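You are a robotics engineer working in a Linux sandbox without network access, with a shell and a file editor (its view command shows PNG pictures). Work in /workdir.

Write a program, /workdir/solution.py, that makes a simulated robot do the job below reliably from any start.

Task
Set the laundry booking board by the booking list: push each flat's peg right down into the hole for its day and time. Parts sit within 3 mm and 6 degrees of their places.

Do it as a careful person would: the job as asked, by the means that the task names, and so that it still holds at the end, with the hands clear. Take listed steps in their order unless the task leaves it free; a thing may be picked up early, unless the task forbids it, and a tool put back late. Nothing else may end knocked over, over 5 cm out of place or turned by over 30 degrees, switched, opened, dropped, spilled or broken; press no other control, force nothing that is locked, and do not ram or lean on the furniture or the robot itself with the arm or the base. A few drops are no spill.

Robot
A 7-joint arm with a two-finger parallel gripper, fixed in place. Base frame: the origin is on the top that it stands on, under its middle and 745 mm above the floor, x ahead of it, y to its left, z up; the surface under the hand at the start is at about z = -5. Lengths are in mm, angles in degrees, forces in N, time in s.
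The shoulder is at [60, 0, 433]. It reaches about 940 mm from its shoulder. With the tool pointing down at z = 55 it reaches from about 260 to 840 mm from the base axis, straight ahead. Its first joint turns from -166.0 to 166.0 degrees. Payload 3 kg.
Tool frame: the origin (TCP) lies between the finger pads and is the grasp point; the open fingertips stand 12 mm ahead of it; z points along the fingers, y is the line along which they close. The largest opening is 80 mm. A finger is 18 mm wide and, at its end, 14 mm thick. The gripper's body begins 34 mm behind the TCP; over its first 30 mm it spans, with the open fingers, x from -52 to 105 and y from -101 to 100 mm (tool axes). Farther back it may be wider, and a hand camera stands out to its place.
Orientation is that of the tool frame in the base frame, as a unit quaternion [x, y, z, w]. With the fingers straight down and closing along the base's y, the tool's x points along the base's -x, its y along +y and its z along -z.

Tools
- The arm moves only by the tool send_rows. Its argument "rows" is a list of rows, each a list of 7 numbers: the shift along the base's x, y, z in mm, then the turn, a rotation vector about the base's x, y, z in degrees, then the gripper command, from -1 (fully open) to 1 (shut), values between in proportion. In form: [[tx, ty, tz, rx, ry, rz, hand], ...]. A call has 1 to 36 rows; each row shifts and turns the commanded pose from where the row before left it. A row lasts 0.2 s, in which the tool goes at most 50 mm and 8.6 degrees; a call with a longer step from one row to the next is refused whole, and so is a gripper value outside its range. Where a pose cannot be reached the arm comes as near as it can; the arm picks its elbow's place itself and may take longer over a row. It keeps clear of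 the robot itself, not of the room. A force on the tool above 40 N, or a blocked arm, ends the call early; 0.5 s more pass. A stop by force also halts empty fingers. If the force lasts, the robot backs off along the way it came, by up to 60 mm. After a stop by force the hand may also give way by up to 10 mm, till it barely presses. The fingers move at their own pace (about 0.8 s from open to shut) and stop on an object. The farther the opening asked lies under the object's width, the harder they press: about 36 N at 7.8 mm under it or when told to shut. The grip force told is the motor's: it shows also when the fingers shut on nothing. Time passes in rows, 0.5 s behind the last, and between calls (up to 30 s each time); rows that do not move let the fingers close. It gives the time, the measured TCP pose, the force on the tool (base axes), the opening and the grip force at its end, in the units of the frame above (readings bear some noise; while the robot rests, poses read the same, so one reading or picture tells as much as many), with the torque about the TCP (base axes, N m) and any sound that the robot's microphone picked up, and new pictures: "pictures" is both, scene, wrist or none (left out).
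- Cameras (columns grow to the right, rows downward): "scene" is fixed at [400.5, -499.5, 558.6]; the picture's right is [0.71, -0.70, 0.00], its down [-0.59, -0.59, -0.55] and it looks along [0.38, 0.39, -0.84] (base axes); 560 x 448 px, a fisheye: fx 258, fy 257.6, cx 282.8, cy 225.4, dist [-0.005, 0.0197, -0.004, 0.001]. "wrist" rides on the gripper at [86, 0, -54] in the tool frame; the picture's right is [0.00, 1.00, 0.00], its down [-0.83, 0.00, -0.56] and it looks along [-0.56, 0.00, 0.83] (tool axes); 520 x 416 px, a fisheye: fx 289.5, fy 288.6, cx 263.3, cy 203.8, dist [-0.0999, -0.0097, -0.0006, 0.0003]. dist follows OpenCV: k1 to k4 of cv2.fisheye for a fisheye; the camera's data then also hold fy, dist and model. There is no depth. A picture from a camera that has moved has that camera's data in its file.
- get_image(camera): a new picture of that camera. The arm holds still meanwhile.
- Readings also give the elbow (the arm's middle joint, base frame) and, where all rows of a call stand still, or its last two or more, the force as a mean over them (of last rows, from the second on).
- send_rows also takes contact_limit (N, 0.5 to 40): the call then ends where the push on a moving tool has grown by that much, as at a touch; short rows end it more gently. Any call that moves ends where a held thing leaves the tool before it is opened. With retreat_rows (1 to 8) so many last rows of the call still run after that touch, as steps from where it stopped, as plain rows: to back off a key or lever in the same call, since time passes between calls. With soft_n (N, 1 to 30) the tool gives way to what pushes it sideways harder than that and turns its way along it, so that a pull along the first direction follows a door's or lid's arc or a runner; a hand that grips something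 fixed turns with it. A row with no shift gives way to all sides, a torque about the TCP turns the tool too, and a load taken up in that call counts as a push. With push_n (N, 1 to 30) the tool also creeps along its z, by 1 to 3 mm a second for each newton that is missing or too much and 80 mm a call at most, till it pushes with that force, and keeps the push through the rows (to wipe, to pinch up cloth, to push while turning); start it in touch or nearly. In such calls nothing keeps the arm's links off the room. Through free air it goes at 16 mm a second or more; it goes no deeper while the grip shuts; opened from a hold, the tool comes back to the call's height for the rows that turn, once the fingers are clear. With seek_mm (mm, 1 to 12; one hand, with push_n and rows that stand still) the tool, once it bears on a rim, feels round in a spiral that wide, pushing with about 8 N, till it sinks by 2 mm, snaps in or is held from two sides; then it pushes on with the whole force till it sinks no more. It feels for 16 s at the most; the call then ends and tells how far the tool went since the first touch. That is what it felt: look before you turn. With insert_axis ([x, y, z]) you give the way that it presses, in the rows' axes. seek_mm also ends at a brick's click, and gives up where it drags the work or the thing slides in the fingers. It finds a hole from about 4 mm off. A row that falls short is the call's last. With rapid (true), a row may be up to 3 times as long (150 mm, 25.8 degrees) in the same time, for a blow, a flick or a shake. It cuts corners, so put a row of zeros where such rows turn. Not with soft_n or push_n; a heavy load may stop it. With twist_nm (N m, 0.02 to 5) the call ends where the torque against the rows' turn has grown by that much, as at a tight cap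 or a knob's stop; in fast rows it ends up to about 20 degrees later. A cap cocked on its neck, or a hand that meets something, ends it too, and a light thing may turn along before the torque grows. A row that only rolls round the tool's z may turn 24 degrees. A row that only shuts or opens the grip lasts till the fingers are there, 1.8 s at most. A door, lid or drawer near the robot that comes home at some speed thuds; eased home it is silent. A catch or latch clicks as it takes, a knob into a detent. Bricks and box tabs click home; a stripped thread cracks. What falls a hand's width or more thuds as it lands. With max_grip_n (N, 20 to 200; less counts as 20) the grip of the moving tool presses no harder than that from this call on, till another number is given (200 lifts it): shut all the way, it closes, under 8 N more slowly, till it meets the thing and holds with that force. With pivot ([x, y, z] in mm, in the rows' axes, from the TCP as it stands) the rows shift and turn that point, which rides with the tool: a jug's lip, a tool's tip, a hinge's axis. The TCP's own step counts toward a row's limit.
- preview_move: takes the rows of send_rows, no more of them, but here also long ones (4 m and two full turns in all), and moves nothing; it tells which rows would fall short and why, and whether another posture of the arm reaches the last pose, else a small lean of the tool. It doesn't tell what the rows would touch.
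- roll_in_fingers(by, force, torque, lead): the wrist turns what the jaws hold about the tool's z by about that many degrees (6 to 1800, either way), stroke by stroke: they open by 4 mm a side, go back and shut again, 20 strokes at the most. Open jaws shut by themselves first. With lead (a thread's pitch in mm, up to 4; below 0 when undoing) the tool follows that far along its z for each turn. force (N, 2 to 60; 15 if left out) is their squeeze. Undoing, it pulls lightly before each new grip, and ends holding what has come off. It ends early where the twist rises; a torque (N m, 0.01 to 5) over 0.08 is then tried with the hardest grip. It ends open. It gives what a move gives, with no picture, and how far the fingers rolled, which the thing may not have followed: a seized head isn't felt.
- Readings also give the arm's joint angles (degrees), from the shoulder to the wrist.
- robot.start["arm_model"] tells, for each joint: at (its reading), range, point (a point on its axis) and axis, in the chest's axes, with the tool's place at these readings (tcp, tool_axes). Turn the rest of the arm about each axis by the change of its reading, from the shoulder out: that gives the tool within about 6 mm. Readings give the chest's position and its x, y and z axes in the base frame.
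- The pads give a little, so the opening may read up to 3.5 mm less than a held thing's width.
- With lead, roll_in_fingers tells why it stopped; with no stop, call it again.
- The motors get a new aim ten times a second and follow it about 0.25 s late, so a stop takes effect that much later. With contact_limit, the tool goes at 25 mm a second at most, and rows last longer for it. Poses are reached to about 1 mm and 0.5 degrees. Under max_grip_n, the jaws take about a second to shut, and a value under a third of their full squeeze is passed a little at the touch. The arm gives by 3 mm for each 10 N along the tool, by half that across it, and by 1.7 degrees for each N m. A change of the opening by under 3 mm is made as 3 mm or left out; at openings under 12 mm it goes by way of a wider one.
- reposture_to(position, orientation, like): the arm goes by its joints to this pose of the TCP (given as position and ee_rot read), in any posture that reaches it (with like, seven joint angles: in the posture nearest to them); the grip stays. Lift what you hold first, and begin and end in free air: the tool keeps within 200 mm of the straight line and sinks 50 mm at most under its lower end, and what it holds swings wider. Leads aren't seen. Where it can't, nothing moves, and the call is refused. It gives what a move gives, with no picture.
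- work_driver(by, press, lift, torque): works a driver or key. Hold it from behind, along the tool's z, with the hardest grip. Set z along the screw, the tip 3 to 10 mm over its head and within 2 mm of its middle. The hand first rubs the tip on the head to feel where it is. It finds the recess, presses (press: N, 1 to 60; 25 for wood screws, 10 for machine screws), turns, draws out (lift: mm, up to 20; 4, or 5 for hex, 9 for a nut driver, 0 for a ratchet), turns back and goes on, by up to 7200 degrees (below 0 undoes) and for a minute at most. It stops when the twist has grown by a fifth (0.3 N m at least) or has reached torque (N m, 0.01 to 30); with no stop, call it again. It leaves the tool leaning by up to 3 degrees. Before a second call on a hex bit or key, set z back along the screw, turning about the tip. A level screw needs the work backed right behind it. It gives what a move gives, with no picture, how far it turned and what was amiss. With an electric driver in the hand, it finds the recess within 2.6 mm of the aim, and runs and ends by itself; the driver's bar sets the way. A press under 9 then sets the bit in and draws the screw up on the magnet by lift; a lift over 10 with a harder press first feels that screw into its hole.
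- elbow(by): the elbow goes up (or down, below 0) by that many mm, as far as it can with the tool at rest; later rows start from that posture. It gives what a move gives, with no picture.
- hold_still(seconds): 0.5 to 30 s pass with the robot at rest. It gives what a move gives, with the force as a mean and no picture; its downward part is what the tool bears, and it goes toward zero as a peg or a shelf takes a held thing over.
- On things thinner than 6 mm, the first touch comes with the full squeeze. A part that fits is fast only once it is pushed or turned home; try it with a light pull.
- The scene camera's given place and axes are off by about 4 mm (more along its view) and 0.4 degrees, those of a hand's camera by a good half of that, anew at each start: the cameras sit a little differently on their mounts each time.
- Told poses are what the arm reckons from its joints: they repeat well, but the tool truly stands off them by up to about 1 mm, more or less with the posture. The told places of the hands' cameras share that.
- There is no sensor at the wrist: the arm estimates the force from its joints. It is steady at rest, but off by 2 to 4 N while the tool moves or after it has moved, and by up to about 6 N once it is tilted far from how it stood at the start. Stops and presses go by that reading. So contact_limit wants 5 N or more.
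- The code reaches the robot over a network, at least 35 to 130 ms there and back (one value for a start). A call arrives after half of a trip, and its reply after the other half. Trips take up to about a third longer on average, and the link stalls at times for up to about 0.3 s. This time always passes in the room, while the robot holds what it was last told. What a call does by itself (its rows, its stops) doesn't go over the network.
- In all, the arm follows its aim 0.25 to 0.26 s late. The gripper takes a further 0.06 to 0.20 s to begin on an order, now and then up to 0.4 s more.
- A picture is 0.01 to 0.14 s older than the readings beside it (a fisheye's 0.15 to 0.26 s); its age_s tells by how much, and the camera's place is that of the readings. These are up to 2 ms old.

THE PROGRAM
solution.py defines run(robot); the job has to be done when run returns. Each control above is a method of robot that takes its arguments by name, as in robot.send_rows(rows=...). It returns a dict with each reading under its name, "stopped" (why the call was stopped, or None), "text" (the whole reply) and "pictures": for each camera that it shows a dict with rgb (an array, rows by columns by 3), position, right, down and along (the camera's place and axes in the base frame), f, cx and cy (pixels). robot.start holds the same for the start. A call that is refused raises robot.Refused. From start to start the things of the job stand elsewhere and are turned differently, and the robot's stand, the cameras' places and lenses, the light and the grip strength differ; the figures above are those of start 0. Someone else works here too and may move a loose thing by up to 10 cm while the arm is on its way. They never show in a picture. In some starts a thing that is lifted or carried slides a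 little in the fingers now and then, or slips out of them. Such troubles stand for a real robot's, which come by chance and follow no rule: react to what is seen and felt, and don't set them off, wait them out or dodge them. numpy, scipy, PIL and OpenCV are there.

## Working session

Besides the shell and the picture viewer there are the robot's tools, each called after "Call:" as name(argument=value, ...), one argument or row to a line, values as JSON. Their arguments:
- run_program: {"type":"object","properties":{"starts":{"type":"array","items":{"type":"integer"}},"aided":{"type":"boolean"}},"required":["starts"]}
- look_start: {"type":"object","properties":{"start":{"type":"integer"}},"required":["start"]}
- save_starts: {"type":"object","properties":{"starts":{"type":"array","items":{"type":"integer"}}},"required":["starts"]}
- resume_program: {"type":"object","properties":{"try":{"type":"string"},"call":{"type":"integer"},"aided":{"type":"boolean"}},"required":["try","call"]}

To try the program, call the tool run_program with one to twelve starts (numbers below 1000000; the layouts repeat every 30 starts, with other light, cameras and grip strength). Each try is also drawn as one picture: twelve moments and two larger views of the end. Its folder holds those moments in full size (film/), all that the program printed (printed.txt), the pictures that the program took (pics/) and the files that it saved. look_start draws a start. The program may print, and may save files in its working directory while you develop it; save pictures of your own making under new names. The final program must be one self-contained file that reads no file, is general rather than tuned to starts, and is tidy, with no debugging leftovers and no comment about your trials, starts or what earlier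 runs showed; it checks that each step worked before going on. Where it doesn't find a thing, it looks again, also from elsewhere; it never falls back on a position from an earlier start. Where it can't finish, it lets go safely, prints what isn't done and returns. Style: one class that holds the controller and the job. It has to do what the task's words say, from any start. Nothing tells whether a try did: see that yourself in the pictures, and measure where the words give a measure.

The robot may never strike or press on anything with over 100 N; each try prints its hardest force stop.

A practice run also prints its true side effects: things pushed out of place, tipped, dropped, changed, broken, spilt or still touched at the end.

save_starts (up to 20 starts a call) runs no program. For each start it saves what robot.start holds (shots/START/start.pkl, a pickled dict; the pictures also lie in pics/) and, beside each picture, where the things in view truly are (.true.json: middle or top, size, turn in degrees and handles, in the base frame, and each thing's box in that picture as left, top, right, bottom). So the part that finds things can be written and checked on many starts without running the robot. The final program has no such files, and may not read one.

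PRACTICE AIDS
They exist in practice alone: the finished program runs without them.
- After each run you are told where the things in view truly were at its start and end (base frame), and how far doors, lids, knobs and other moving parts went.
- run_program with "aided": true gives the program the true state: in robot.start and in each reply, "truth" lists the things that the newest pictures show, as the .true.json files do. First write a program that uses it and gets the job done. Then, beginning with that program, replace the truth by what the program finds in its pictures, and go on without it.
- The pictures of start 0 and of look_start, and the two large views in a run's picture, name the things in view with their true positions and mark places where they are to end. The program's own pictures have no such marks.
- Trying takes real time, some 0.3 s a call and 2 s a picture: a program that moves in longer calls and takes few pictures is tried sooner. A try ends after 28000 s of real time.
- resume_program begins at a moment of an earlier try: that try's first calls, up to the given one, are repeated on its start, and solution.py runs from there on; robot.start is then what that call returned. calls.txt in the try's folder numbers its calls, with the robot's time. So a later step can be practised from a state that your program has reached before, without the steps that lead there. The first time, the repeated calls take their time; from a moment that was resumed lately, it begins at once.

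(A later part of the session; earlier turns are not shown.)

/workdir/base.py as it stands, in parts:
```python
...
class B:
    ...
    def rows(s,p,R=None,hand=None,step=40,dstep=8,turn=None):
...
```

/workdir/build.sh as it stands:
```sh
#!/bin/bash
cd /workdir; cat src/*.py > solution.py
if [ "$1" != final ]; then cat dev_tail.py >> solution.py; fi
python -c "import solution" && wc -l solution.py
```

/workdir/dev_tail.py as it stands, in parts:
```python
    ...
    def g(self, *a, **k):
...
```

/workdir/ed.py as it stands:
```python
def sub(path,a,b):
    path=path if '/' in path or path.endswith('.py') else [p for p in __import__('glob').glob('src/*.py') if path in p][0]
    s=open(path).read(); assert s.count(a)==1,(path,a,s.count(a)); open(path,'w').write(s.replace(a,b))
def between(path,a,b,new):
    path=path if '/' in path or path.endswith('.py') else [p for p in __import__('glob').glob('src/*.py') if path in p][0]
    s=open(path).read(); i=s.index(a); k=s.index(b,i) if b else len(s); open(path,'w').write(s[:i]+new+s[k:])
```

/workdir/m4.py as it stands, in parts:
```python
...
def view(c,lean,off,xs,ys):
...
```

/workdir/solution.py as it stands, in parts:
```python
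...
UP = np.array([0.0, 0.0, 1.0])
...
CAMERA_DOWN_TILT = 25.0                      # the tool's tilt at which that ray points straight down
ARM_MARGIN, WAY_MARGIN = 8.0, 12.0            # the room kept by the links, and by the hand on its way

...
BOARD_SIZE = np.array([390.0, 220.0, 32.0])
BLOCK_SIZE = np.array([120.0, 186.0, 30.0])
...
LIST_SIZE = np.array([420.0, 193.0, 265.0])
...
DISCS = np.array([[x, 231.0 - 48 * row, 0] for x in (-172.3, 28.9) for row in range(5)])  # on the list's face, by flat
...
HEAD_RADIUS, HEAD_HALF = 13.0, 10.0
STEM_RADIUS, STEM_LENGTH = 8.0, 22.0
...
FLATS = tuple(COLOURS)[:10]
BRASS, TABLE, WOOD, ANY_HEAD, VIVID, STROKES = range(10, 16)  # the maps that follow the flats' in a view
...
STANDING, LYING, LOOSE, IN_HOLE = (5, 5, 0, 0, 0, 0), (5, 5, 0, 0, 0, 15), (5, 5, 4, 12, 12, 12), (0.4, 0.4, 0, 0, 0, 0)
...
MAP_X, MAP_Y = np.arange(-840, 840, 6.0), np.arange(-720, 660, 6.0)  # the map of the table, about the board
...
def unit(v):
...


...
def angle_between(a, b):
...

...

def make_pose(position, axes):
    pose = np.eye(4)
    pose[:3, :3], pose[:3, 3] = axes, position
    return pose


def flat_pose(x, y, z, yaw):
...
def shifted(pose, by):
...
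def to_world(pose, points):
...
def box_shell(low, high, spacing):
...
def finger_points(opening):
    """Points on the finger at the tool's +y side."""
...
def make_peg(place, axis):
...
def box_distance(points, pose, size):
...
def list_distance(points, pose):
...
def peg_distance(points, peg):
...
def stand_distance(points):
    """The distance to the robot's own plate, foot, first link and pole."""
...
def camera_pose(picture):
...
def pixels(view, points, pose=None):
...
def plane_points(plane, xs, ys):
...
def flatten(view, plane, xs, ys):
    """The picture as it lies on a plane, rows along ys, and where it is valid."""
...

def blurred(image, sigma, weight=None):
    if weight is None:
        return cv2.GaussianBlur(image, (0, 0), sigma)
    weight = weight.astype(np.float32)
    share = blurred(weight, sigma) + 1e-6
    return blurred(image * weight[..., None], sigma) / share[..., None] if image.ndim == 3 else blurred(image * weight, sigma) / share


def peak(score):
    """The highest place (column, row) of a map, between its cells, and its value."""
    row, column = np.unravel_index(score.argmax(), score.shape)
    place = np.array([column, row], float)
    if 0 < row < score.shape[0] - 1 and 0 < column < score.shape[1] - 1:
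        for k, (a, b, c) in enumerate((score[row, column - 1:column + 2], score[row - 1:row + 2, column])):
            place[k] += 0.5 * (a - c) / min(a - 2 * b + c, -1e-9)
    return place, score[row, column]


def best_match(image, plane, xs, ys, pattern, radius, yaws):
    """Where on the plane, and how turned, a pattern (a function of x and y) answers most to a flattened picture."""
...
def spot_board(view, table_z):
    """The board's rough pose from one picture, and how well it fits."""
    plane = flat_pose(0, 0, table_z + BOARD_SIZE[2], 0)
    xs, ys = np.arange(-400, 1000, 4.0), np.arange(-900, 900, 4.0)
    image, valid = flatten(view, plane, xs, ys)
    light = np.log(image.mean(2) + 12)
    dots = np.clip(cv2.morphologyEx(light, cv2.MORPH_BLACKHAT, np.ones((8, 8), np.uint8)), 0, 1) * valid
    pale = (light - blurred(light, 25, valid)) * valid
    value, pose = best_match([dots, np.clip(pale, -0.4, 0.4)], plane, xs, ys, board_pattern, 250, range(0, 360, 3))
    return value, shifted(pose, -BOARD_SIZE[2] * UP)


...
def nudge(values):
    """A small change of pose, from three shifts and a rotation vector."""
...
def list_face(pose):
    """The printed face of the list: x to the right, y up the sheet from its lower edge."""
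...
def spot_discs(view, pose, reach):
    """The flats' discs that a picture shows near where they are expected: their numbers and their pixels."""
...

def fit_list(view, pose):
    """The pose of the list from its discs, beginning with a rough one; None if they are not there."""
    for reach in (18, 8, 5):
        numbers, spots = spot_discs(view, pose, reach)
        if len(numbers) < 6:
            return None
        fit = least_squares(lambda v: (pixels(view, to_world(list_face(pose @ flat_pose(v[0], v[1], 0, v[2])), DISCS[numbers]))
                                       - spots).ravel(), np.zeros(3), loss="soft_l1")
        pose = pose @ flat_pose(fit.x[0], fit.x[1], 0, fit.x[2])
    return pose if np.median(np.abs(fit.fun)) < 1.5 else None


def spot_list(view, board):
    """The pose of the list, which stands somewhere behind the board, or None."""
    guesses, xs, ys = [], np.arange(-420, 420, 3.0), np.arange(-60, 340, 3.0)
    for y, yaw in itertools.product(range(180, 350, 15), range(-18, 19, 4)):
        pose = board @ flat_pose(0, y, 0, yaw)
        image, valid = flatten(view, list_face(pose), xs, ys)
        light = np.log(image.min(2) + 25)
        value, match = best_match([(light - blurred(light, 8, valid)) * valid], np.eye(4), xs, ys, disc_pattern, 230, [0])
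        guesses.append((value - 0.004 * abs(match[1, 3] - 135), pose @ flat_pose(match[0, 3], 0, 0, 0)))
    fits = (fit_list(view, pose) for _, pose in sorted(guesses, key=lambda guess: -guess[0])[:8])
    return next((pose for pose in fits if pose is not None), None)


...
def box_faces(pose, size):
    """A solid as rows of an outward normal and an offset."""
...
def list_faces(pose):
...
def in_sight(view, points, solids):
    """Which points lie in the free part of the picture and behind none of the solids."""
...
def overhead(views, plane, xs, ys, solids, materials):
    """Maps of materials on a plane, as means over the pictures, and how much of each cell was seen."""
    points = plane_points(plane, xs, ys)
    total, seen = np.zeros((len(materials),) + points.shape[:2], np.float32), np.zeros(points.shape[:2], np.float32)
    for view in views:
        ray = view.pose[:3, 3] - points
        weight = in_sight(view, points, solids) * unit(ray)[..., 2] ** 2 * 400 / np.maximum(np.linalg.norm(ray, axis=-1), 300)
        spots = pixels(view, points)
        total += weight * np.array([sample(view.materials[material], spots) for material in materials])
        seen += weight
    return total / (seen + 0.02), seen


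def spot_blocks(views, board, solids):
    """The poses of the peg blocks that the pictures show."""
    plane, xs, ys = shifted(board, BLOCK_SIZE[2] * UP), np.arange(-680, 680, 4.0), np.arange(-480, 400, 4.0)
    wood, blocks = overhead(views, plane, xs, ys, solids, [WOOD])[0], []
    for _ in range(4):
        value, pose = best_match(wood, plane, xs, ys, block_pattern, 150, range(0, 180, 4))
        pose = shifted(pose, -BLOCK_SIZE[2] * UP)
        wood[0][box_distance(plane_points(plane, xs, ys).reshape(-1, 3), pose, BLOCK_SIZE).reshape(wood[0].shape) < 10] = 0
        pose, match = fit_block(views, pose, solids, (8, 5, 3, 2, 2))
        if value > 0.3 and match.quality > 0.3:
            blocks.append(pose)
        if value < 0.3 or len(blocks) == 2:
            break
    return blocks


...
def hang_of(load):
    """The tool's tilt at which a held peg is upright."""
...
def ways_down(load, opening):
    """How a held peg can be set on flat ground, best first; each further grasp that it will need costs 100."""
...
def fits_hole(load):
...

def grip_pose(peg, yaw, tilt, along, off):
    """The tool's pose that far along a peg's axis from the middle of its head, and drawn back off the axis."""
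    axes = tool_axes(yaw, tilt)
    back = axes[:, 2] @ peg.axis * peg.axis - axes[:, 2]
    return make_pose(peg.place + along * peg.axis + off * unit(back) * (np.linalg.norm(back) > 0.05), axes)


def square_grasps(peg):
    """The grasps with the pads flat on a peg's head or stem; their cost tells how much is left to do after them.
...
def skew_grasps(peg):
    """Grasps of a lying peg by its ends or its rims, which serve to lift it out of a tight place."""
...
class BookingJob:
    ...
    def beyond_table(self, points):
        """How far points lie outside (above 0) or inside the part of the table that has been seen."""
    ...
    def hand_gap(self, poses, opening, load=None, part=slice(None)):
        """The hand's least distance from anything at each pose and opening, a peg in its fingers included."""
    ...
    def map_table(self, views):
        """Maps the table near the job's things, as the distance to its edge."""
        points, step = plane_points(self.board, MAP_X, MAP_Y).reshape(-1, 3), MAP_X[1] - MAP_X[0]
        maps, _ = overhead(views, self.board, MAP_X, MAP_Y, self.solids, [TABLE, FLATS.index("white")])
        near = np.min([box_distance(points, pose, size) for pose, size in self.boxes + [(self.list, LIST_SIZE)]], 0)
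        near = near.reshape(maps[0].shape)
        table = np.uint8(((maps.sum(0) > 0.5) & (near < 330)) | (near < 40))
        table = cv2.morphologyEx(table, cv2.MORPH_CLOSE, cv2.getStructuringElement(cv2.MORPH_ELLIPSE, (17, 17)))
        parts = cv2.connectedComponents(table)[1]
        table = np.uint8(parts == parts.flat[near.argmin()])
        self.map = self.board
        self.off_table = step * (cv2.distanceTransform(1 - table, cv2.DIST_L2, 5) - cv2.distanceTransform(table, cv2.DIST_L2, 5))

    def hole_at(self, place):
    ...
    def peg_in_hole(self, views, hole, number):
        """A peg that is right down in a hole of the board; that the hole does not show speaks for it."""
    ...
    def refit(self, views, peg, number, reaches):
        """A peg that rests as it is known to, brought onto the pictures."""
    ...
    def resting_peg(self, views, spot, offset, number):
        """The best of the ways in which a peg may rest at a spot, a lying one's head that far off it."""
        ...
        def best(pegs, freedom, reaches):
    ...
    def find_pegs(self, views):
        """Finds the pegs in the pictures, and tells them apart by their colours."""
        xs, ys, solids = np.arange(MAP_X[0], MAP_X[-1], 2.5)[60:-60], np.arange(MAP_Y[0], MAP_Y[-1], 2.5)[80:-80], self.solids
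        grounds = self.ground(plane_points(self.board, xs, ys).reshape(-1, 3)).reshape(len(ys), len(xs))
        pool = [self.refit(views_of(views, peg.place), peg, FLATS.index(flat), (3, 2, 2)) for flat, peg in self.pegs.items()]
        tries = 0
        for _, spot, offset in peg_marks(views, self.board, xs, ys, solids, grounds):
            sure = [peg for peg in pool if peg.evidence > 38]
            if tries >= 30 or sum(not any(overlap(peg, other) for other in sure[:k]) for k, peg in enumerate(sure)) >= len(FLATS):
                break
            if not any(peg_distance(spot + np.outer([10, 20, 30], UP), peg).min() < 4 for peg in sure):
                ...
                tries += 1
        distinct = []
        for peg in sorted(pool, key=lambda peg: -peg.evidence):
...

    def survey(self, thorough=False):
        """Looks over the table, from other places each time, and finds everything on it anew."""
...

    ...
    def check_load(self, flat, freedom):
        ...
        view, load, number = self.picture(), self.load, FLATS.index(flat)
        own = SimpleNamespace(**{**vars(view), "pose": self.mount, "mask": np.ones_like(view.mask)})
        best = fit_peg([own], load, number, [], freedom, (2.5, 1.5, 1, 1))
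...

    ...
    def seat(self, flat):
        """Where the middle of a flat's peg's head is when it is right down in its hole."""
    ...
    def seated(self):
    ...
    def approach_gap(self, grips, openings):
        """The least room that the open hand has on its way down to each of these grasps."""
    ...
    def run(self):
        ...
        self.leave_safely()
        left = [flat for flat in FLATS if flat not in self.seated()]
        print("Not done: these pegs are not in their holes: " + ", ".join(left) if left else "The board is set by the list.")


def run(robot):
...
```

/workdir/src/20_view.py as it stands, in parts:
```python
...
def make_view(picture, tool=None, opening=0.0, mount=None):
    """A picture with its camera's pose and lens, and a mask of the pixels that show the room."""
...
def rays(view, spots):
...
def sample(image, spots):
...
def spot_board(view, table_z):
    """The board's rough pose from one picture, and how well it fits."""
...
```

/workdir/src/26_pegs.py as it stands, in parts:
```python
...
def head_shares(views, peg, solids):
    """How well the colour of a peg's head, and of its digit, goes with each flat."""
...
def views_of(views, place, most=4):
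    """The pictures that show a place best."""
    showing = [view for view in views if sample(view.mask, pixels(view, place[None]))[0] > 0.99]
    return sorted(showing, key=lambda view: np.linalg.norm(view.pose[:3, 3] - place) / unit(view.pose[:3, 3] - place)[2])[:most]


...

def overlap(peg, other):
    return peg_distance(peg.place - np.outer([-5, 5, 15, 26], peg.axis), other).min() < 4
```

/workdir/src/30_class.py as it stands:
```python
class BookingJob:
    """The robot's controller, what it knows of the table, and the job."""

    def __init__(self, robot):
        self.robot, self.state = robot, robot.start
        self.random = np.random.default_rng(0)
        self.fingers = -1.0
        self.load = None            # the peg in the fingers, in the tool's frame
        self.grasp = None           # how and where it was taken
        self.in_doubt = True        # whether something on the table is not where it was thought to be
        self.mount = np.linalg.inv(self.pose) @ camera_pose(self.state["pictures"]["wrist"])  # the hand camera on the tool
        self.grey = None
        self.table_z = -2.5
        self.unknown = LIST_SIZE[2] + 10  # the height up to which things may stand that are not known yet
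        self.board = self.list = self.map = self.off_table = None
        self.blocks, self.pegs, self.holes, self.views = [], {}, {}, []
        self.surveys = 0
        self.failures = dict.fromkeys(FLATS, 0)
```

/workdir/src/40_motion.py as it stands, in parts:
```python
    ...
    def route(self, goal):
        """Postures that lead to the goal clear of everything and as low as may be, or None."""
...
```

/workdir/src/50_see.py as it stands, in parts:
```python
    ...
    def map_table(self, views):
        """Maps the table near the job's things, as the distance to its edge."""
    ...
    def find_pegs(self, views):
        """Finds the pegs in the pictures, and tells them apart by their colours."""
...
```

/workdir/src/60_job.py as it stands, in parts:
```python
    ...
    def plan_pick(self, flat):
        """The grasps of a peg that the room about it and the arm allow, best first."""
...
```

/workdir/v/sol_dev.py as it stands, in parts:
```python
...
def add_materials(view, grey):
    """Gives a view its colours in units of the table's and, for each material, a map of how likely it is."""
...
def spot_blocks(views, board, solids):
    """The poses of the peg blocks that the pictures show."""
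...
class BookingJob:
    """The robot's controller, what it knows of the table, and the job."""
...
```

```bash
cd /workdir && python - <<'EOF'
from ed import *
between('20_view','def rays(view, spots):','def sample(','')
EOF
awk 'length>120 {print substr(FILENAME,5,2)":"FNR":"$0}' src/*.py
```

```text
10:99:        q3 = np.arctan2(c1 * x3[:, 1] - s1 * x3[:, 0], (c1 * x3[:, 0] + s1 * x3[:, 1]) * np.cos(q2) - np.sin(q2) * x3[:, 2])
10:128:HAND_BODY = np.vstack([box_shell([-32, -101, -100], [32, 101, -34], 17), box_shell([-53, -101, -75], [-52, 101, -42], 17),
20:58:    return blurred(image * weight[..., None], sigma) / share[..., None] if image.ndim == 3 else blurred(image * weight, sigma) / share
20:114:    return (np.maximum(kernel, 0) / np.maximum(kernel, 0).sum() + np.minimum(kernel, 0) / np.maximum(-kernel, 0).sum()).astype(np.float32)
22:24:            found.append((number, pixels(view, to_world(face, [xs[column] + place[0] - reach, ys[row] + place[1] - reach, 0]))))
22:34:        fit = least_squares(lambda v: (pixels(view, to_world(list_face(pose @ flat_pose(v[0], v[1], 0, v[2])), DISCS[numbers]))
22:47:        value, match = best_match([(light - blurred(light, 8, valid)) * valid], np.eye(4), xs, ys, disc_pattern, 230, [0])
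22:55:    image, valid = flatten(view, plane, np.arange(left, right, 0.4), np.arange(middle + half_height, middle - half_height, -0.4))
22:60:    paper = np.minimum(*(cv2.morphologyEx(light, cv2.MORPH_CLOSE, np.ones(size, np.uint8)) for size in ((25, 25), (1, 85))))
24:38:    return np.column_stack([normals, normals @ pose[:3, 3] + [size[0] / 2, size[1] / 2, size[2], size[0] / 2, size[1] / 2, 50]])
24:80:    contrast = np.linalg.norm(2.5 * change - 1.5 * change.mean(-1, keepdims=True), axis=-1) / (tone[:, 4:-4].mean(-1) + 0.3)
24:88:    offset = steps[best + 5] + np.clip(0.25 * (before - after) / np.minimum(before - 2 * top + after, -1e-9), -0.25, 0.25)
24:106:        motion = np.linalg.solve((rows.T * weights) @ rows + np.eye(6), rows.T @ (weights * offsets) - moved / (freedom + 1e-9))
24:143:        weight = in_sight(view, points, solids) * unit(ray)[..., 2] ** 2 * 400 / np.maximum(np.linalg.norm(ray, axis=-1), 300)
24:157:        wood[0][box_distance(plane_points(plane, xs, ys).reshape(-1, 3), pose, BLOCK_SIZE).reshape(wood[0].shape) < 10] = 0
26:20:            parts.append((core + fillet * normals, round_it[edge] * 2 * np.pi * radius / count, normals, np.full(edge.sum(), material)))
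26:48:        motion, match = fit_step(views, lambda eye: peg_outline(peg, eye, number), solids, peg.place, np.array(freedom), reach, moved)
26:78:    return sorted(showing, key=lambda view: np.linalg.norm(view.pose[:3, 3] - place) / unit(view.pose[:3, 3] - place)[2])[:most]
26:91:    for height, where in ((15, grounds == 0), (29, grounds == 0), (42, grounds >= 0), (51, grounds > 0), (73, grounds > 0)):
26:92:        (vivid, strokes, brass), _ = overhead(views, shifted(plane, height * UP), xs, ys, solids, [VIVID, STROKES, BRASS])
26:100:        marks += [(value, point + ground * UP, offset) for value, point, ground in zip(score[crests], points[crests], grounds[crests])]
28:65:                    costs = [0.6 * abs(hang_of(load))] if fits_hole(load) else [way.cost for way in ways_down(load, width + 12)]
28:68:                    grasps.append(SimpleNamespace(grip=grip, load=load, width=width, cost=costs[0] + 0.15 * (off ** 2 + off_middle ** 2)))
28:89:            cost = 235 + 60 * slant + 0.2 * abs(tilt) + 1.5 * max(abs(one.mean()), abs(other.mean())) + 0.6 * abs(along + 5)
30:11:        self.mount = np.linalg.inv(self.pose) @ camera_pose(self.state["pictures"]["wrist"])  # the hand camera on the tool
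40:5:        return ([] if self.board is None else [(self.board, BOARD_SIZE)]) + [(block, BLOCK_SIZE) for block in self.blocks]
40:9:        return [box_faces(pose, size) for pose, size in self.boxes] + ([] if self.list is None else [list_faces(self.list)])
40:42:        barred = (list_distance(points, self.list) < 0) | (stand_distance(points + 88 * UP) < 0) | (self.beyond_table(points) > 30)
40:78:        cost = (0.06 * travel.max(1) + 0.02 * travel.sum(1) + 0.10 * np.abs(options[:, 2]) + 0.03 * np.abs(options[:, 4])
40:104:                found.append(SimpleNamespace(**{**vars(option), "cost": option.cost + posture[0], "joints": posture[1]}))
40:117:        needed = np.minimum.reduce([np.full(count, WAY_MARGIN), margins[0] - 1 + 0.1 * run, margins[1] - 1 + 0.1 * run[::-1]])
50:89:        self.off_table = step * (cv2.distanceTransform(1 - table, cv2.DIST_L2, 5) - cv2.distanceTransform(table, cv2.DIST_L2, 5))
50:123:        ways = [(HEAD_HALF + STEM_LENGTH, UP), (HEAD_HALF, -UP)] + ([(HEAD_HALF, UP)] if ground == BLOCK_SIZE[2] else [])
50:127:        pegs = [standing, best([lying], LYING, (3, 2, 2))] + ([] if hole is None else [self.peg_in_hole(views, hole, number)])
50:134:        tilted = min(angle_between(loose.axis, UP), angle_between(loose.axis, -UP), abs(angle_between(loose.axis, UP) - 90)) > 12
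50:139:        xs, ys, solids = np.arange(MAP_X[0], MAP_X[-1], 2.5)[60:-60], np.arange(MAP_Y[0], MAP_Y[-1], 2.5)[80:-80], self.solids
50:141:        pool = [self.refit(views_of(views, peg.place), peg, FLATS.index(flat), (3, 2, 2)) for flat, peg in self.pegs.items()]
50:145:            if tries >= 30 or sum(not any(overlap(peg, other) for other in sure[:k]) for k, peg in enumerate(sure)) >= len(FLATS):
50:154:        worth = np.array([min(peg.evidence, 45) + 12 * np.log(head_shares(views_of(views, peg.place), peg, solids) + 0.01)
50:161:                                               self.resting_peg(showing, peg.place, 0, number), key=lambda peg: peg.evidence)
50:202:        """Measures how the peg sits in the fingers. Returns the picture with the peg blanked out; None if it is gone."""
50:213:                guess = make_peg(load.place + [dx, 0, dz], Rotation.from_euler("y", turn, degrees=True).apply(load.axis))
60:8:        return [flat for flat, peg in self.pegs.items() if np.linalg.norm(peg.place - self.seat(flat)) < 4 and peg.axis[2] > 0.99]
60:17:                gaps[free] = np.minimum(gaps[free], self.hand_gap([shifted(g, height * UP) for g in grips[free]], openings[free]))
60:23:        grasps = sorted(square_grasps(peg) + (skew_grasps(peg) if abs(peg.axis[2]) < 0.2 else []), key=lambda grasp: grasp.cost)
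60:28:            gaps = np.array([self.approach_gap([g.grip for g in group], [g.width + spare for g in group]) for spare in spares])
60:32:                    options.append(SimpleNamespace(**{**vars(grasp), "cost": cost}, gap=gap, opening=grasp.width + spare,
60:162:            gap = self.hand_gap([shifted(grip, 5 * UP)], self.opening + 9)[0], self.hand_gap([grip], self.opening + 9)[0]
60:214:        return all(np.linalg.norm((peg.place - self.seat(flat))[:2]) > 36 for other, peg in self.pegs.items() if other != flat)
60:222:            hinders = any(np.linalg.norm(self.pegs[other].place - self.seat(flat)) < 130 for other in fallen if other != flat)
60:277:        print("Not done: these pegs are not in their holes: " + ", ".join(left) if left else "The board is set by the list.")
```

```bash
cd /workdir && cp -r src src_before_tidy && python - <<'EOF'
from ed import *
S=sub
S('10_geom','''        q3 = np.arctan2(c1 * x3[:, 1] - s1 * x3[:, 0], (c1 * x3[:, 0] + s1 * x3[:, 1]) * np.cos(q2) - np.sin(q2) * x3[:, 2])
''','''        q3 = np.arctan2(c1 * x3[:, 1] - s1 * x3[:, 0],
                        (c1 * x3[:, 0] + s1 * x3[:, 1]) * np.cos(q2) - np.sin(q2) * x3[:, 2])
''')
S('10_geom','''[32, 101, -34], 17), box_shell([-53, -101, -75], [-52, 101, -42], 17),
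''','''[32, 101, -34], 17),
                       box_shell([-53, -101, -75], [-52, 101, -42], 17),
''')
between('20_view','def blurred(','def peak(','''def blurred(image, sigma):
    return cv2.GaussianBlur(image, (0, 0), sigma)


def detail(image, sigma, valid):
    """A grey picture less its mean over the valid pixels round about."""
    weight = valid.astype(np.float32)
    return (image - blurred(image * weight, sigma) / (blurred(weight, sigma) + 1e-6)) * valid


''')
S('20_view','''    pale = (light - blurred(light, 25, valid)) * valid
    value, pose = best_match([dots, np.clip(pale, -0.4, 0.4)], plane,''','''    pale = np.clip(detail(light, 25, valid), -0.4, 0.4)
    value, pose = best_match([dots, pale], plane,''')
S('20_view','''    return (np.maximum(kernel, 0) / np.maximum(kernel, 0).sum() + np.minimum(kernel, 0) / np.maximum(-kernel, 0).sum()).astype(np.float32)
''','''    outer, inner = np.maximum(kernel, 0), np.maximum(-kernel, 0)
    return (outer / outer.sum() - inner / inner.sum()).astype(np.float32)
''')
S('22_list','''            found.append((number, pixels(view, to_world(face, [xs[column] + place[0] - reach, ys[row] + place[1] - reach, 0]))))
''','''            point = to_world(face, [xs[column] + place[0] - reach, ys[row] + place[1] - reach, 0])
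            found.append((number, pixels(view, point)))
''')
between('22_list','def fit_list(','def spot_list(','''def fit_list(view, pose):
    """The pose of the list from its discs, beginning with a rough one; None if they are not there."""
    def moved(change):
        return pose @ flat_pose(change[0], change[1], 0, change[2])

    def misses(change):
        return (pixels(view, to_world(list_face(moved(change)), DISCS[numbers])) - spots).ravel()

    for reach in (18, 8, 5):
        numbers, spots = spot_discs(view, pose, reach)
        if len(numbers) < 6:
            return None
        fit = least_squares(misses, np.zeros(3), loss="soft_l1")
        pose = moved(fit.x)
    return pose if np.median(np.abs(fit.fun)) < 1.5 else None


''')
S('22_list','[(light - blurred(light, 8, valid)) * valid]','[detail(light, 8, valid)]')
S('22_list','''    image, valid = flatten(view, plane, np.arange(left, right, 0.4), np.arange(middle + half_height, middle - half_height, -0.4))
''','''    xs, ys = np.arange(left, right, 0.4), np.arange(middle + half_height, middle - half_height, -0.4)
    image, valid = flatten(view, plane, xs, ys)
''')
S('22_list','''    paper = np.minimum(*(cv2.morphologyEx(light, cv2.MORPH_CLOSE, np.ones(size, np.uint8)) for size in ((25, 25), (1, 85))))
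''','''    paper = np.minimum(cv2.morphologyEx(light, cv2.MORPH_CLOSE, np.ones((25, 25), np.uint8)),
                       cv2.morphologyEx(light, cv2.MORPH_CLOSE, np.ones((1, 85), np.uint8)))
''')
S('24_things','''    return np.column_stack([normals, normals @ pose[:3, 3] + [size[0] / 2, size[1] / 2, size[2], size[0] / 2, size[1] / 2, 50]])
''','''    extents = [size[0] / 2, size[1] / 2, size[2], size[0] / 2, size[1] / 2, 50]
    return np.column_stack([normals, normals @ pose[:3, 3] + extents])
''')
S('24_things','''    contrast = np.linalg.norm(2.5 * change - 1.5 * change.mean(-1, keepdims=True), axis=-1) / (tone[:, 4:-4].mean(-1) + 0.3)
''','''    contrast = np.linalg.norm(2.5 * change - 1.5 * change.mean(-1, keepdims=True), axis=-1)
    contrast /= tone[:, 4:-4].mean(-1) + 0.3
''')
S('24_things','''    offset = steps[best + 5] + np.clip(0.25 * (before - after) / np.minimum(before - 2 * top + after, -1e-9), -0.25, 0.25)
''','''    offset = steps[best + 5] + 0.25 * np.clip((before - after) / np.minimum(before - 2 * top + after, -1e-9), -1, 1)
''')
S('24_things','''        motion = np.linalg.solve((rows.T * weights) @ rows + np.eye(6), rows.T @ (weights * offsets) - moved / (freedom + 1e-9))
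''','''        pull = rows.T @ (weights * offsets) - moved / (freedom + 1e-9)
        motion = np.linalg.solve((rows.T * weights) @ rows + np.eye(6), pull)
''')
S('24_things','''        weight = in_sight(view, points, solids) * unit(ray)[..., 2] ** 2 * 400 / np.maximum(np.linalg.norm(ray, axis=-1), 300)
''','''        nearness = 400 / np.maximum(np.linalg.norm(ray, axis=-1), 300)
        weight = in_sight(view, points, solids) * unit(ray)[..., 2] ** 2 * nearness
''')
S('24_things','''        wood[0][box_distance(plane_points(plane, xs, ys).reshape(-1, 3), pose, BLOCK_SIZE).reshape(wood[0].shape) < 10] = 0
''','''        taken = box_distance(plane_points(plane, xs, ys).reshape(-1, 3), pose, BLOCK_SIZE) < 10
        wood[taken.reshape(wood.shape)] = 0
''')
S('26_pegs','''            parts.append((core + fillet * normals, round_it[edge] * 2 * np.pi * radius / count, normals, np.full(edge.sum(), material)))
''','''            tangents = round_it[edge] * 2 * np.pi * radius / count
            parts.append((core + fillet * normals, tangents, normals, np.full(edge.sum(), material)))
''')
S('26_pegs','''solids, peg.place, np.array(freedom), reach, moved)
''','''solids,
                                 peg.place, np.array(freedom), reach, moved)
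''')
S('26_pegs','''    showing = [view for view in views if sample(view.mask, pixels(view, place[None]))[0] > 0.99]
    return sorted(showing, key=lambda view: np.linalg.norm(view.pose[:3, 3] - place) / unit(view.pose[:3, 3] - place)[2])[:most]
''','''    def coarseness(view):
        ray = view.pose[:3, 3] - place
        return np.linalg.norm(ray) / unit(ray)[2]

    return sorted((view for view in views if in_sight(view, place[None], [])[0]), key=coarseness)[:most]
''')
S('26_pegs','''    for height, where in ((15, grounds == 0), (29, grounds == 0), (42, grounds >= 0), (51, grounds > 0), (73, grounds > 0)):
        (vivid, strokes, brass), _ = overhead(views, shifted(plane, height * UP), xs, ys, solids, [VIVID, STROKES, BRASS])
''','''    bare, raised = grounds == 0, grounds > 0
    for height, where in ((15, bare), (29, bare), (42, bare | raised), (51, raised), (73, raised)):
        vivid, strokes, brass = overhead(views, shifted(plane, height * UP), xs, ys, solids, [VIVID, STROKES, BRASS])
''')
S('24_things','''as means over the pictures, and how much of each cell was seen."""''','''as means over the pictures."""''')
S('24_things','return total / (seen + 0.02), seen','return total / (seen + 0.02)')
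S('24_things','solids, [WOOD])[0], []','solids, [WOOD]), []')
S('50_see','maps, _ = overhead(','maps = overhead(')
S('26_pegs','''        marks += [(value, point + ground * UP, offset) for value, point, ground in zip(score[crests], points[crests], grounds[crests])]
''','''        marks += zip(score[crests], points[crests] + grounds[crests][:, None] * UP, itertools.repeat(offset))
''')
S('28_grasps','''                    costs = [0.6 * abs(hang_of(load))] if fits_hole(load) else [way.cost for way in ways_down(load, width + 12)]
                if costs and peg_distance(finger_points(width + 5), load).min() > 1.5:
                    off_middle = along - (2 if width == head else -23)
                    grasps.append(SimpleNamespace(grip=grip, load=load, width=width, cost=costs[0] + 0.15 * (off ** 2 + off_middle ** 2)))
''','''                    left = work_left(load, width)
                if left is not None and peg_distance(finger_points(width + 5), load).min() > 1.5:
                    cost = left + 0.15 * (off ** 2 + (along - (2 if width == head else -23)) ** 2)
                    grasps.append(SimpleNamespace(grip=grip, load=load, width=width, cost=cost))
''')
S('28_grasps','''def grip_pose(''','''def work_left(load, width):
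    """The cost of going on with a peg that is held so; None if it could be neither pushed in nor set down."""
    if fits_hole(load):
        return 0.6 * abs(hang_of(load))
    return next((way.cost for way in ways_down(load, width + 12)), None)


def grip_pose(''')
S('28_grasps','''            cost = 235 + 60 * slant + 0.2 * abs(tilt) + 1.5 * max(abs(one.mean()), abs(other.mean())) + 0.6 * abs(along + 5)
''','''            off_pads = max(abs(one.mean()), abs(other.mean()))
            cost = 235 + 60 * slant + 0.2 * abs(tilt) + 1.5 * off_pads + 0.6 * abs(along + 5)
''')
open('src/30_class.py','w').write('''class BookingJob:
    """The robot's controller, what it knows of the table, and the job."""

    def __init__(self, robot):
        self.robot, self.state = robot, robot.start
        self.random = np.random.default_rng(0)
        self.fingers = -1.0               # the gripper's last command
        self.load = None                  # the peg in the fingers, in the tool's frame
        self.grasp = None                 # how and where it was taken
        self.in_doubt = True              # whether something on the table is not where it was thought to be
        self.grey = None                  # the table's colour in the hand camera
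        self.table_z = -2.5               # rough until the board has been measured
        self.unknown = LIST_SIZE[2] + 10  # the height up to which things may stand that are not known yet
        self.mount = np.linalg.inv(self.pose) @ camera_pose(self.state["pictures"]["wrist"])  # the camera on the tool
        self.board = self.list = self.map = self.off_table = None
        self.blocks, self.pegs, self.holes, self.views = [], {}, {}, []
        self.surveys = 0
        self.failures = dict.fromkeys(FLATS, 0)

''')
S('40_motion','''        return ([] if self.board is None else [(self.board, BOARD_SIZE)]) + [(block, BLOCK_SIZE) for block in self.blocks]
''','''        board = [] if self.board is None else [(self.board, BOARD_SIZE)]
        return board + [(block, BLOCK_SIZE) for block in self.blocks]
''')
S('40_motion','''        return [box_faces(pose, size) for pose, size in self.boxes] + ([] if self.list is None else [list_faces(self.list)])
''','''        return [box_faces(*box) for box in self.boxes] + ([] if self.list is None else [list_faces(self.list)])
''')
S('40_motion','''        barred = (list_distance(points, self.list) < 0) | (stand_distance(points + 88 * UP) < 0) | (self.beyond_table(points) > 30)
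        return np.where(barred, -1, height)
''','''        covered = np.minimum(list_distance(points, self.list), stand_distance(points + 88 * UP)) < 0
        return np.where(covered | (self.beyond_table(points) > 30), -1, height)
''')
S('40_motion','''        cost = (0.06 * travel.max(1) + 0.02 * travel.sum(1) + 0.10 * np.abs(options[:, 2]) + 0.03 * np.abs(options[:, 4])
                + 0.08 * (elbow.max() - elbow) + 0.6 * np.maximum(15 - room, 0) + 0.3 * np.maximum(35 - gap, 0))
''','''        twist = 0.10 * np.abs(options[:, 2]) + 0.03 * np.abs(options[:, 4])
        cost = (0.06 * travel.max(1) + 0.02 * travel.sum(1) + twist + 0.08 * (elbow.max() - elbow)
                + 0.6 * np.maximum(15 - room, 0) + 0.3 * np.maximum(35 - gap, 0))
''')
S('10_geom','''def make_pose(''','''def changed(record, **values):
    return SimpleNamespace(**{**vars(record), **values})


def make_pose(''')
S('40_motion','''SimpleNamespace(**{**vars(option), "cost": option.cost + posture[0], "joints": posture[1]})''','''changed(option, cost=option.cost + posture[0], joints=posture[1])''')
S('50_see','''SimpleNamespace(**{**vars(view), "pose": self.mount, "mask": np.ones_like(view.mask)})''','''changed(view, pose=self.mount, mask=np.ones_like(view.mask))''')
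S('60_job','''SimpleNamespace(**{**vars(grasp), "cost": cost}, gap=gap, opening=grasp.width + spare,
                                                   pose=''','''changed(grasp, cost=cost, gap=gap, opening=grasp.width + spare,
                                           pose=''')
S('40_motion','''        needed = np.minimum.reduce([np.full(count, WAY_MARGIN), margins[0] - 1 + 0.1 * run, margins[1] - 1 + 0.1 * run[::-1]])
''','''        needed = np.minimum(np.minimum(margins[0] + 0.1 * run, margins[1] + 0.1 * run[::-1]) - 1, WAY_MARGIN)
''')
S('50_see','''        self.map = self.board
        self.off_table = step * (cv2.distanceTransform(1 - table, cv2.DIST_L2, 5) - cv2.distanceTransform(table, cv2.DIST_L2, 5))
''','''        beyond, within = (cv2.distanceTransform(part, cv2.DIST_L2, 5) for part in (1 - table, table))
        self.map, self.off_table = self.board, step * (beyond - within)
''')
S('50_see','''        ways = [(HEAD_HALF + STEM_LENGTH, UP), (HEAD_HALF, -UP)] + ([(HEAD_HALF, UP)] if ground == BLOCK_SIZE[2] else [])
''','''        in_block = [(HEAD_HALF, UP)] if ground == BLOCK_SIZE[2] else []
        ways = [(HEAD_HALF + STEM_LENGTH, UP), (HEAD_HALF, -UP)] + in_block
''')
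S('50_see','''        pegs = [standing, best([lying], LYING, (3, 2, 2))] + ([] if hole is None else [self.peg_in_hole(views, hole, number)])
        found = max(pegs, key=lambda peg: peg.evidence)
''','''        in_board = [] if hole is None else [self.peg_in_hole(views, hole, number)]
        found = max([standing, best([lying], LYING, (3, 2, 2))] + in_board, key=lambda peg: peg.evidence)
''')
S('50_see','''        tilted = min(angle_between(loose.axis, UP), angle_between(loose.axis, -UP), abs(angle_between(loose.axis, UP) - 90)) > 12
''','''        tilted = 12 < angle_between(loose.axis, UP) % 90 < 78
''')
S('50_see','''        xs, ys, solids = np.arange(MAP_X[0], MAP_X[-1], 2.5)[60:-60], np.arange(MAP_Y[0], MAP_Y[-1], 2.5)[80:-80], self.solids
''','''        xs, ys = np.arange(MAP_X[0], MAP_X[-1], 2.5)[60:-60], np.arange(MAP_Y[0], MAP_Y[-1], 2.5)[80:-80]
''')
S('50_see','''        pool = [self.refit(views_of(views, peg.place), peg, FLATS.index(flat), (3, 2, 2)) for flat, peg in self.pegs.items()]
        tries = 0
''','''        pool = [self.refit(views_of(views, peg.place), peg, FLATS.index(flat), (3, 2, 2))
                for flat, peg in self.pegs.items()]
        solids, tries = self.solids, 0
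''')
S('50_see','''            if tries >= 30 or sum(not any(overlap(peg, other) for other in sure[:k]) for k, peg in enumerate(sure)) >= len(FLATS):
''','''            if tries >= 30 or len(distinct(sure)) >= len(FLATS):
''')
between('50_see','        distinct = []','    def survey(','''        pool = distinct([peg for peg in pool if peg.evidence > 8])
        worth = np.zeros((len(pool), len(FLATS)))
        for row, peg in enumerate(pool):
            shares = head_shares(views_of(views, peg.place), peg, solids)
            worth[row] = min(peg.evidence, 45) + 12 * np.log(shares + 0.01)
        self.pegs = {}
        for row, number in zip(*linear_sum_assignment(np.maximum(worth, 0), maximize=True)):
            if worth[row, number] > 10:
                peg, showing = pool[row], views_of(views, pool[row].place)
                fits = self.refit(showing, peg, number, (3, 2, 2)), self.resting_peg(showing, peg.place, 0, number)
                self.pegs[FLATS[number]] = max(fits, key=lambda fit: fit.evidence)

''')
between('26_pegs','def overlap(',None,'''def distinct(pegs):
    """Of fitted pegs that overlap, only the one that the pictures bear out best."""
    kept = []
    for peg in sorted(pegs, key=lambda peg: -peg.evidence):
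        core = peg.place - np.outer([-5, 5, 15, 26], peg.axis)
        if all(peg_distance(core, other).min() >= 4 for other in kept):
            kept.append(peg)
    return kept


''')
S('50_see','''Measures how the peg sits in the fingers. Returns the picture with the peg blanked out; None if it is gone.''','''Measures how the peg sits in the fingers. Returns the picture with it blanked out; None if it is gone.''')
S('50_see','''                guess = make_peg(load.place + [dx, 0, dz], Rotation.from_euler("y", turn, degrees=True).apply(load.axis))
''','''                guess = make_peg(load.place + [dx, 0, dz], nudge([0, 0, 0, 0, turn, 0])[:3, :3] @ load.axis)
''')
S('60_job','''        return [flat for flat, peg in self.pegs.items() if np.linalg.norm(peg.place - self.seat(flat)) < 4 and peg.axis[2] > 0.99]
''','''        return [flat for flat, peg in self.pegs.items()
                if np.linalg.norm(peg.place - self.seat(flat)) < 4 and peg.axis[2] > 0.99]
''')
S('60_job','''                gaps[free] = np.minimum(gaps[free], self.hand_gap([shifted(g, height * UP) for g in grips[free]], openings[free]))
''','''                above = [shifted(grip, height * UP) for grip in grips[free]]
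                gaps[free] = np.minimum(gaps[free], self.hand_gap(above, openings[free]))
''')
S('60_job','''        grasps = sorted(square_grasps(peg) + (skew_grasps(peg) if abs(peg.axis[2]) < 0.2 else []), key=lambda grasp: grasp.cost)
''','''        grasps = square_grasps(peg) + (skew_grasps(peg) if abs(peg.axis[2]) < 0.2 else [])
        grasps.sort(key=lambda grasp: grasp.cost)
''')
S('60_job','''            gaps = np.array([self.approach_gap([g.grip for g in group], [g.width + spare for g in group]) for spare in spares])
''','''            grips, widths = [grasp.grip for grasp in group], np.array([grasp.width for grasp in group])
            gaps = np.array([self.approach_gap(grips, widths + spare) for spare in spares])
''')
S('60_job','''            gap = self.hand_gap([shifted(grip, 5 * UP)], self.opening + 9)[0], self.hand_gap([grip], self.opening + 9)[0]
''','''            gap = self.hand_gap([shifted(grip, 5 * UP), grip], self.opening + 9)
''')
S('60_job','''        return all(np.linalg.norm((peg.place - self.seat(flat))[:2]) > 36 for other, peg in self.pegs.items() if other != flat)
''','''        others = [peg for other, peg in self.pegs.items() if other != flat]
        return all(np.linalg.norm((peg.place - self.seat(flat))[:2]) > 36 for peg in others)
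''')
S('60_job','''            hinders = any(np.linalg.norm(self.pegs[other].place - self.seat(flat)) < 130 for other in fallen if other != flat)
''','''            others = [self.pegs[other] for other in fallen if other != flat]
            hinders = any(np.linalg.norm(peg.place - self.seat(flat)) < 130 for peg in others)
''')
S('60_job','''        left = [flat for flat in FLATS if flat not in self.seated()]
        print("Not done: these pegs are not in their holes: " + ", ".join(left) if left else "The board is set by the list.")
''','''        left = ", ".join(flat for flat in FLATS if flat not in self.seated())
        print(f"Not done: these pegs are not in their holes: {left}" if left else "The board is set by the list.")
''')
S('00_head','''ARM_MARGIN, WAY_MARGIN = 8.0, 12.0            #''','''ARM_MARGIN, WAY_MARGIN = 8.0, 12.0           #''')
EOF
tail -c 300 src_before_tidy/26_pegs.py | cat -A | tail -5; ./build.sh final; awk 'length>120 {print substr(FILENAME,5,2)":"FNR":"$0}' src/*.py; grep -n 'overlap\|blurred(.*,.*,' solution.py | cut -c1-160
```

```text
$
def overlap(peg, other):$
    return peg_distance(peg.place - np.outer([-5, 5, 15, 26], peg.axis), other).min() < 4$
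$
$
1730 solution.py
340:    return (image - blurred(image * weight, sigma) / (blurred(weight, sigma) + 1e-6)) * valid
405:    image = image / (cv2.dilate(blurred(image, 3), np.ones((61, 61), np.uint8)) + 5)
512:    light = blurred(image[..., 1], 1.0)
527:    shape = blurred(cv2.resize(band[:, columns[0]:columns[-1] + 1], (72, 24), interpolation=cv2.INTER_AREA), 1.2)
562:    red, green, blue = blurred(view.colours, 0.6).transpose(2, 0, 1)
834:    """Of fitted pegs that overlap, only the one that the pictures bear out best."""
```

```bash
cd /workdir && cat src_before_tidy/*.py > old_solution.py && ./build.sh && cat > u18.py <<'EOF'
import pickle,sys,numpy as np,old_solution as A,solution as B
from types import SimpleNamespace as NS
from scipy.spatial.transform import Rotation
for p in sys.argv[1:]:
    L=pickle.load(open(p,'rb')); i=[k for k,x in enumerate(L) if 'pick' in x['tag']][0]; e=L[i]; out=[]
    for S in (A,B):
        st={'position':e['pose'][:3,3],'ee_rot':Rotation.from_matrix(e['pose'][:3,:3]).as_quat(),'joint angles':e['q'],'width':e['width'],'pictures':{'wrist':e['pic']}}
        j=S.BookingJob(NS(start=st,Refused=Exception))
        for k in ('mount','grey','board','list'): setattr(j,k,e[k])
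        j.table_z=j.board[2,3]; j.unknown=0.; j.holes=dict(zip(S.FLATS,[11,0,16,5,18,7,12,20,1,9]))
        mk=lambda x:S.add_materials(S.make_view(x['pic'],x['pose'],x['width'],e['mount']),e['grey'])
        V=[mk(x) for x in L[:i] if 'survey' in x['tag']]
        j.blocks=S.spot_blocks(V,j.board,j.solids); j.map_table(V); j.find_pegs(V)
        g=j.plan_pick('black')[0]
        out.append(np.concatenate([np.ravel(x) for x in [S.spot_board(mk(L[0]),j.table_z)[1],S.spot_list(mk(L[1]),j.board),j.blocks,[j.pegs[f].place for f in S.FLATS],g.grip,g.cost,j.route(g.joints)]]))
    print(p,np.abs(out[0]-out[1]).max())
EOF
python u18.py runs/026_start148/log.pkl runs/026_start143/log.pkl runs/024_start91/log.pkl
```

```text
1818 solution.py
runs/026_start148/log.pkl 0.0
runs/026_start143/log.pkl 0.0
runs/024_start91/log.pkl 0.0
```

Call:
run_program(
  starts=[186,178,216,208],
)

```text
start 186: the program ran to its end; ended at 940 s after 606 calls; force stops 0; side effects: none; picture: runs/027_start186/film.png
truly, at the start (base frame, mm): booking board middle [417.0, 276.0, 11.0], turned 135.0 degrees; red booking peg middle [615.0, -16.0, 24.0], turned 136.0 degrees; yellow booking peg middle [329.0, 545.0, 8.0], turned 136.0 degrees; blue booking peg middle [575.0, 108.0, 16.0], turned 175.0 degrees; green booking peg middle [660.0, 31.0, 24.0], turned 136.0 degrees; white booking peg middle [100.0, 441.0, 16.0], turned 66.0 degrees; orange booking peg middle [182.0, 419.0, 24.0], turned 135.0 degrees; black booking peg middle [705.0, 78.0, 24.0], turned 136.0 degrees; pink booking peg middle [166.0, 553.0, 16.0], turned 2.0 degrees; purple booking peg middle [228.0, 465.0, 24.0], turned 135.0 degrees; booking list middle [300.0, 101.0, 128.0], turned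 135.0 degrees; brown peg block middle [637.0, 53.0, 10.0], turned 136.0 degrees
truly, at the end (base frame, mm): booking board middle [417.0, 276.0, 11.0], turned 135.0 degrees; red booking peg middle [450.0, 351.0, 26.0], turned 176.0 degrees; yellow booking peg middle [472.0, 177.0, 26.0], turned 106.0 degrees; blue booking peg middle [346.0, 378.0, 26.0], turned -140.0 degrees; green booking peg middle [515.0, 287.0, 26.0], turned 176.0 degrees; white booking peg middle [276.0, 373.0, 26.0], turned 41.0 degrees; orange booking peg middle [445.0, 280.0, 26.0], turned 95.0 degrees; black booking peg middle [341.0, 307.0, 26.0], turned 171.0 degrees; pink booking peg middle [353.0, 449.0, 26.0], turned -23.0 degrees; purple booking peg middle [509.0, 215.0, 26.0], turned 117.0 degrees; brown booking peg middle [373.0, 274.0, 26.0], turned -53.0 degrees; booking list middle [300.0, 101.0, 128.0], turned 135.0 degrees; beige peg block middle [205.0, 488.0, 10.0], turned 135.0 degrees
The board is set by the list.
cpu 231.984267411 pictures 143 failures {'yellow': 1, 'purple': 2, 'brown': 2} surveys 7 events {'repo:the held thing left the tool; ': 4}

start 178: the program ran to its end; ended at 564 s after 362 calls; force stops 0; side effects: none; picture: runs/027_start178/film.png
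truly, at the start (base frame, mm): booking board middle [496.0, 321.0, 16.0], turned -2.0 degrees; red booking peg middle [168.0, 375.0, 29.0], turned 0.0 degrees; yellow booking peg middle [738.0, 184.0, 13.0], turned -178.0 degrees; blue booking peg middle [232.0, 277.0, 29.0], turned 0.0 degrees; green booking peg middle [168.0, 310.0, 29.0], turned 0.0 degrees; white booking peg middle [810.0, 347.0, 29.0], turned -2.0 degrees; orange booking peg middle [748.0, 381.0, 29.0], turned -2.0 degrees; black booking peg middle [205.0, 203.0, 21.0], turned 180.0 degrees; pink booking peg middle [811.0, 178.0, 21.0], turned -162.0 degrees; purple booking peg middle [745.0, 316.0, 29.0], turned -2.0 degrees; brown booking peg middle [239.0, 417.0, 21.0], turned 102.0 degrees
truly, at the end (base frame, mm): booking board middle [496.0, 321.0, 16.0], turned -2.0 degrees; red booking peg middle [523.0, 245.0, 31.0], turned -30.0 degrees; yellow booking peg middle [388.0, 357.0, 31.0], turned 150.0 degrees; blue booking peg middle [617.0, 296.0, 31.0], turned -45.0 degrees; green booking peg middle [432.0, 247.0, 31.0], turned -30.0 degrees; white booking peg middle [665.0, 348.0, 31.0], turned 17.0 degrees; orange booking peg middle [479.0, 300.0, 31.0], turned 27.0 degrees; black booking peg middle [573.0, 351.0, 31.0], turned 30.0 degrees; pink booking peg middle [662.0, 240.0, 31.0], turned 163.0 degrees; purple booking peg middle [388.0, 302.0, 31.0], turned 9.0 degrees; brown booking peg middle [527.0, 353.0, 31.0], turned 32.0 degrees; booking list middle [520.0, 557.0, 133.0], turned -1.0 degrees; beige peg block middle [777.0, 315.0, 15.0], turned -2.0 degrees; brown peg block middle [199.0, 310.0, 15.0], turned 0.0 degrees
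The board is set by the list.
cpu 129.425060992 pictures 82 failures {'white': 1} surveys 3 events {}

start 216: the program ran to its end; ended at 805 s after 509 calls; force stops 0; side effects: none; picture: runs/027_start216/film.png
truly, at the start (base frame, mm): booking board middle [418.0, 276.0, 11.0], turned 135.0 degrees; red booking peg middle [615.0, -16.0, 24.0], turned 136.0 degrees; yellow booking peg middle [329.0, 545.0, 8.0], turned 136.0 degrees; blue booking peg middle [575.0, 108.0, 16.0], turned 175.0 degrees; green booking peg middle [660.0, 31.0, 24.0], turned 136.0 degrees; white booking peg middle [100.0, 441.0, 16.0], turned 66.0 degrees; orange booking peg middle [182.0, 419.0, 24.0], turned 135.0 degrees; black booking peg middle [705.0, 77.0, 24.0], turned 136.0 degrees; pink booking peg middle [166.0, 553.0, 16.0], turned 2.0 degrees; purple booking peg middle [228.0, 465.0, 24.0], turned 135.0 degrees; beige peg block middle [205.0, 488.0, 10.0], turned 135.0 degrees
truly, at the end (base frame, mm): booking board middle [418.0, 276.0, 11.0], turned 135.0 degrees; red booking peg middle [451.0, 351.0, 26.0], turned 176.0 degrees; yellow booking peg middle [471.0, 178.0, 26.0], turned -120.0 degrees; blue booking peg middle [347.0, 378.0, 26.0], turned -153.0 degrees; green booking peg middle [516.0, 286.0, 26.0], turned 166.0 degrees; white booking peg middle [276.0, 373.0, 26.0], turned 31.0 degrees; orange booking peg middle [444.0, 280.0, 26.0], turned 95.0 degrees; black booking peg middle [341.0, 307.0, 26.0], turned 175.0 degrees; pink booking peg middle [353.0, 449.0, 26.0], turned -24.0 degrees; purple booking peg middle [509.0, 215.0, 26.0], turned 85.0 degrees; brown booking peg middle [374.0, 274.0, 26.0], turned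 63.0 degrees; booking list middle [300.0, 101.0, 128.0], turned 135.0 degrees; brown peg block middle [636.0, 53.0, 10.0], turned 136.0 degrees; beige peg block middle [205.0, 488.0, 10.0], turned 135.0 degrees
The board is set by the list.
cpu 189.222357318 pictures 113 failures {'red': 1, 'brown': 2} surveys 5 events {'send:stopped in row 4: the held thi': 1, 'repo:the held thing left the tool; ': 1}

start 208: the program ran to its end; ended at 543 s after 359 calls; force stops 0; side effects: none; picture: runs/027_start208/film.png
truly, at the start (base frame, mm): booking board middle [496.0, 321.0, 16.0], turned -2.0 degrees; red booking peg middle [168.0, 375.0, 29.0], turned 0.0 degrees; yellow booking peg middle [738.0, 184.0, 13.0], turned -178.0 degrees; blue booking peg middle [232.0, 277.0, 29.0], turned 0.0 degrees; green booking peg middle [168.0, 310.0, 29.0], turned 0.0 degrees; white booking peg middle [810.0, 347.0, 29.0], turned -2.0 degrees; orange booking peg middle [748.0, 381.0, 29.0], turned -2.0 degrees; black booking peg middle [205.0, 203.0, 21.0], turned 180.0 degrees; pink booking peg middle [811.0, 178.0, 21.0], turned -162.0 degrees; purple booking peg middle [745.0, 316.0, 29.0], turned -2.0 degrees; brown booking peg middle [239.0, 417.0, 21.0], turned 102.0 degrees; brown peg block middle [200.0, 310.0, 15.0], turned 0.0 degrees; booking list middle [520.0, 557.0, 133.0], turned -1.0 degrees
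truly, at the end (base frame, mm): booking board middle [496.0, 321.0, 16.0], turned -2.0 degrees; red booking peg middle [524.0, 245.0, 31.0], turned -31.0 degrees; yellow booking peg middle [389.0, 357.0, 31.0], turned 151.0 degrees; blue booking peg middle [618.0, 295.0, 31.0], turned -45.0 degrees; green booking peg middle [432.0, 247.0, 31.0], turned -30.0 degrees; white booking peg middle [664.0, 349.0, 31.0], turned 10.0 degrees; orange booking peg middle [479.0, 300.0, 31.0], turned 28.0 degrees; black booking peg middle [572.0, 351.0, 31.0], turned 30.0 degrees; pink booking peg middle [662.0, 240.0, 31.0], turned 163.0 degrees; purple booking peg middle [388.0, 303.0, 31.0], turned 7.0 degrees; brown booking peg middle [527.0, 352.0, 31.0], turned 62.0 degrees; booking list middle [520.0, 557.0, 133.0], turned -1.0 degrees; beige peg block middle [777.0, 315.0, 15.0], turned -2.0 degrees
The board is set by the list.
cpu 131.778136306 pictures 82 failures {'white': 1} surveys 3 events {}
```

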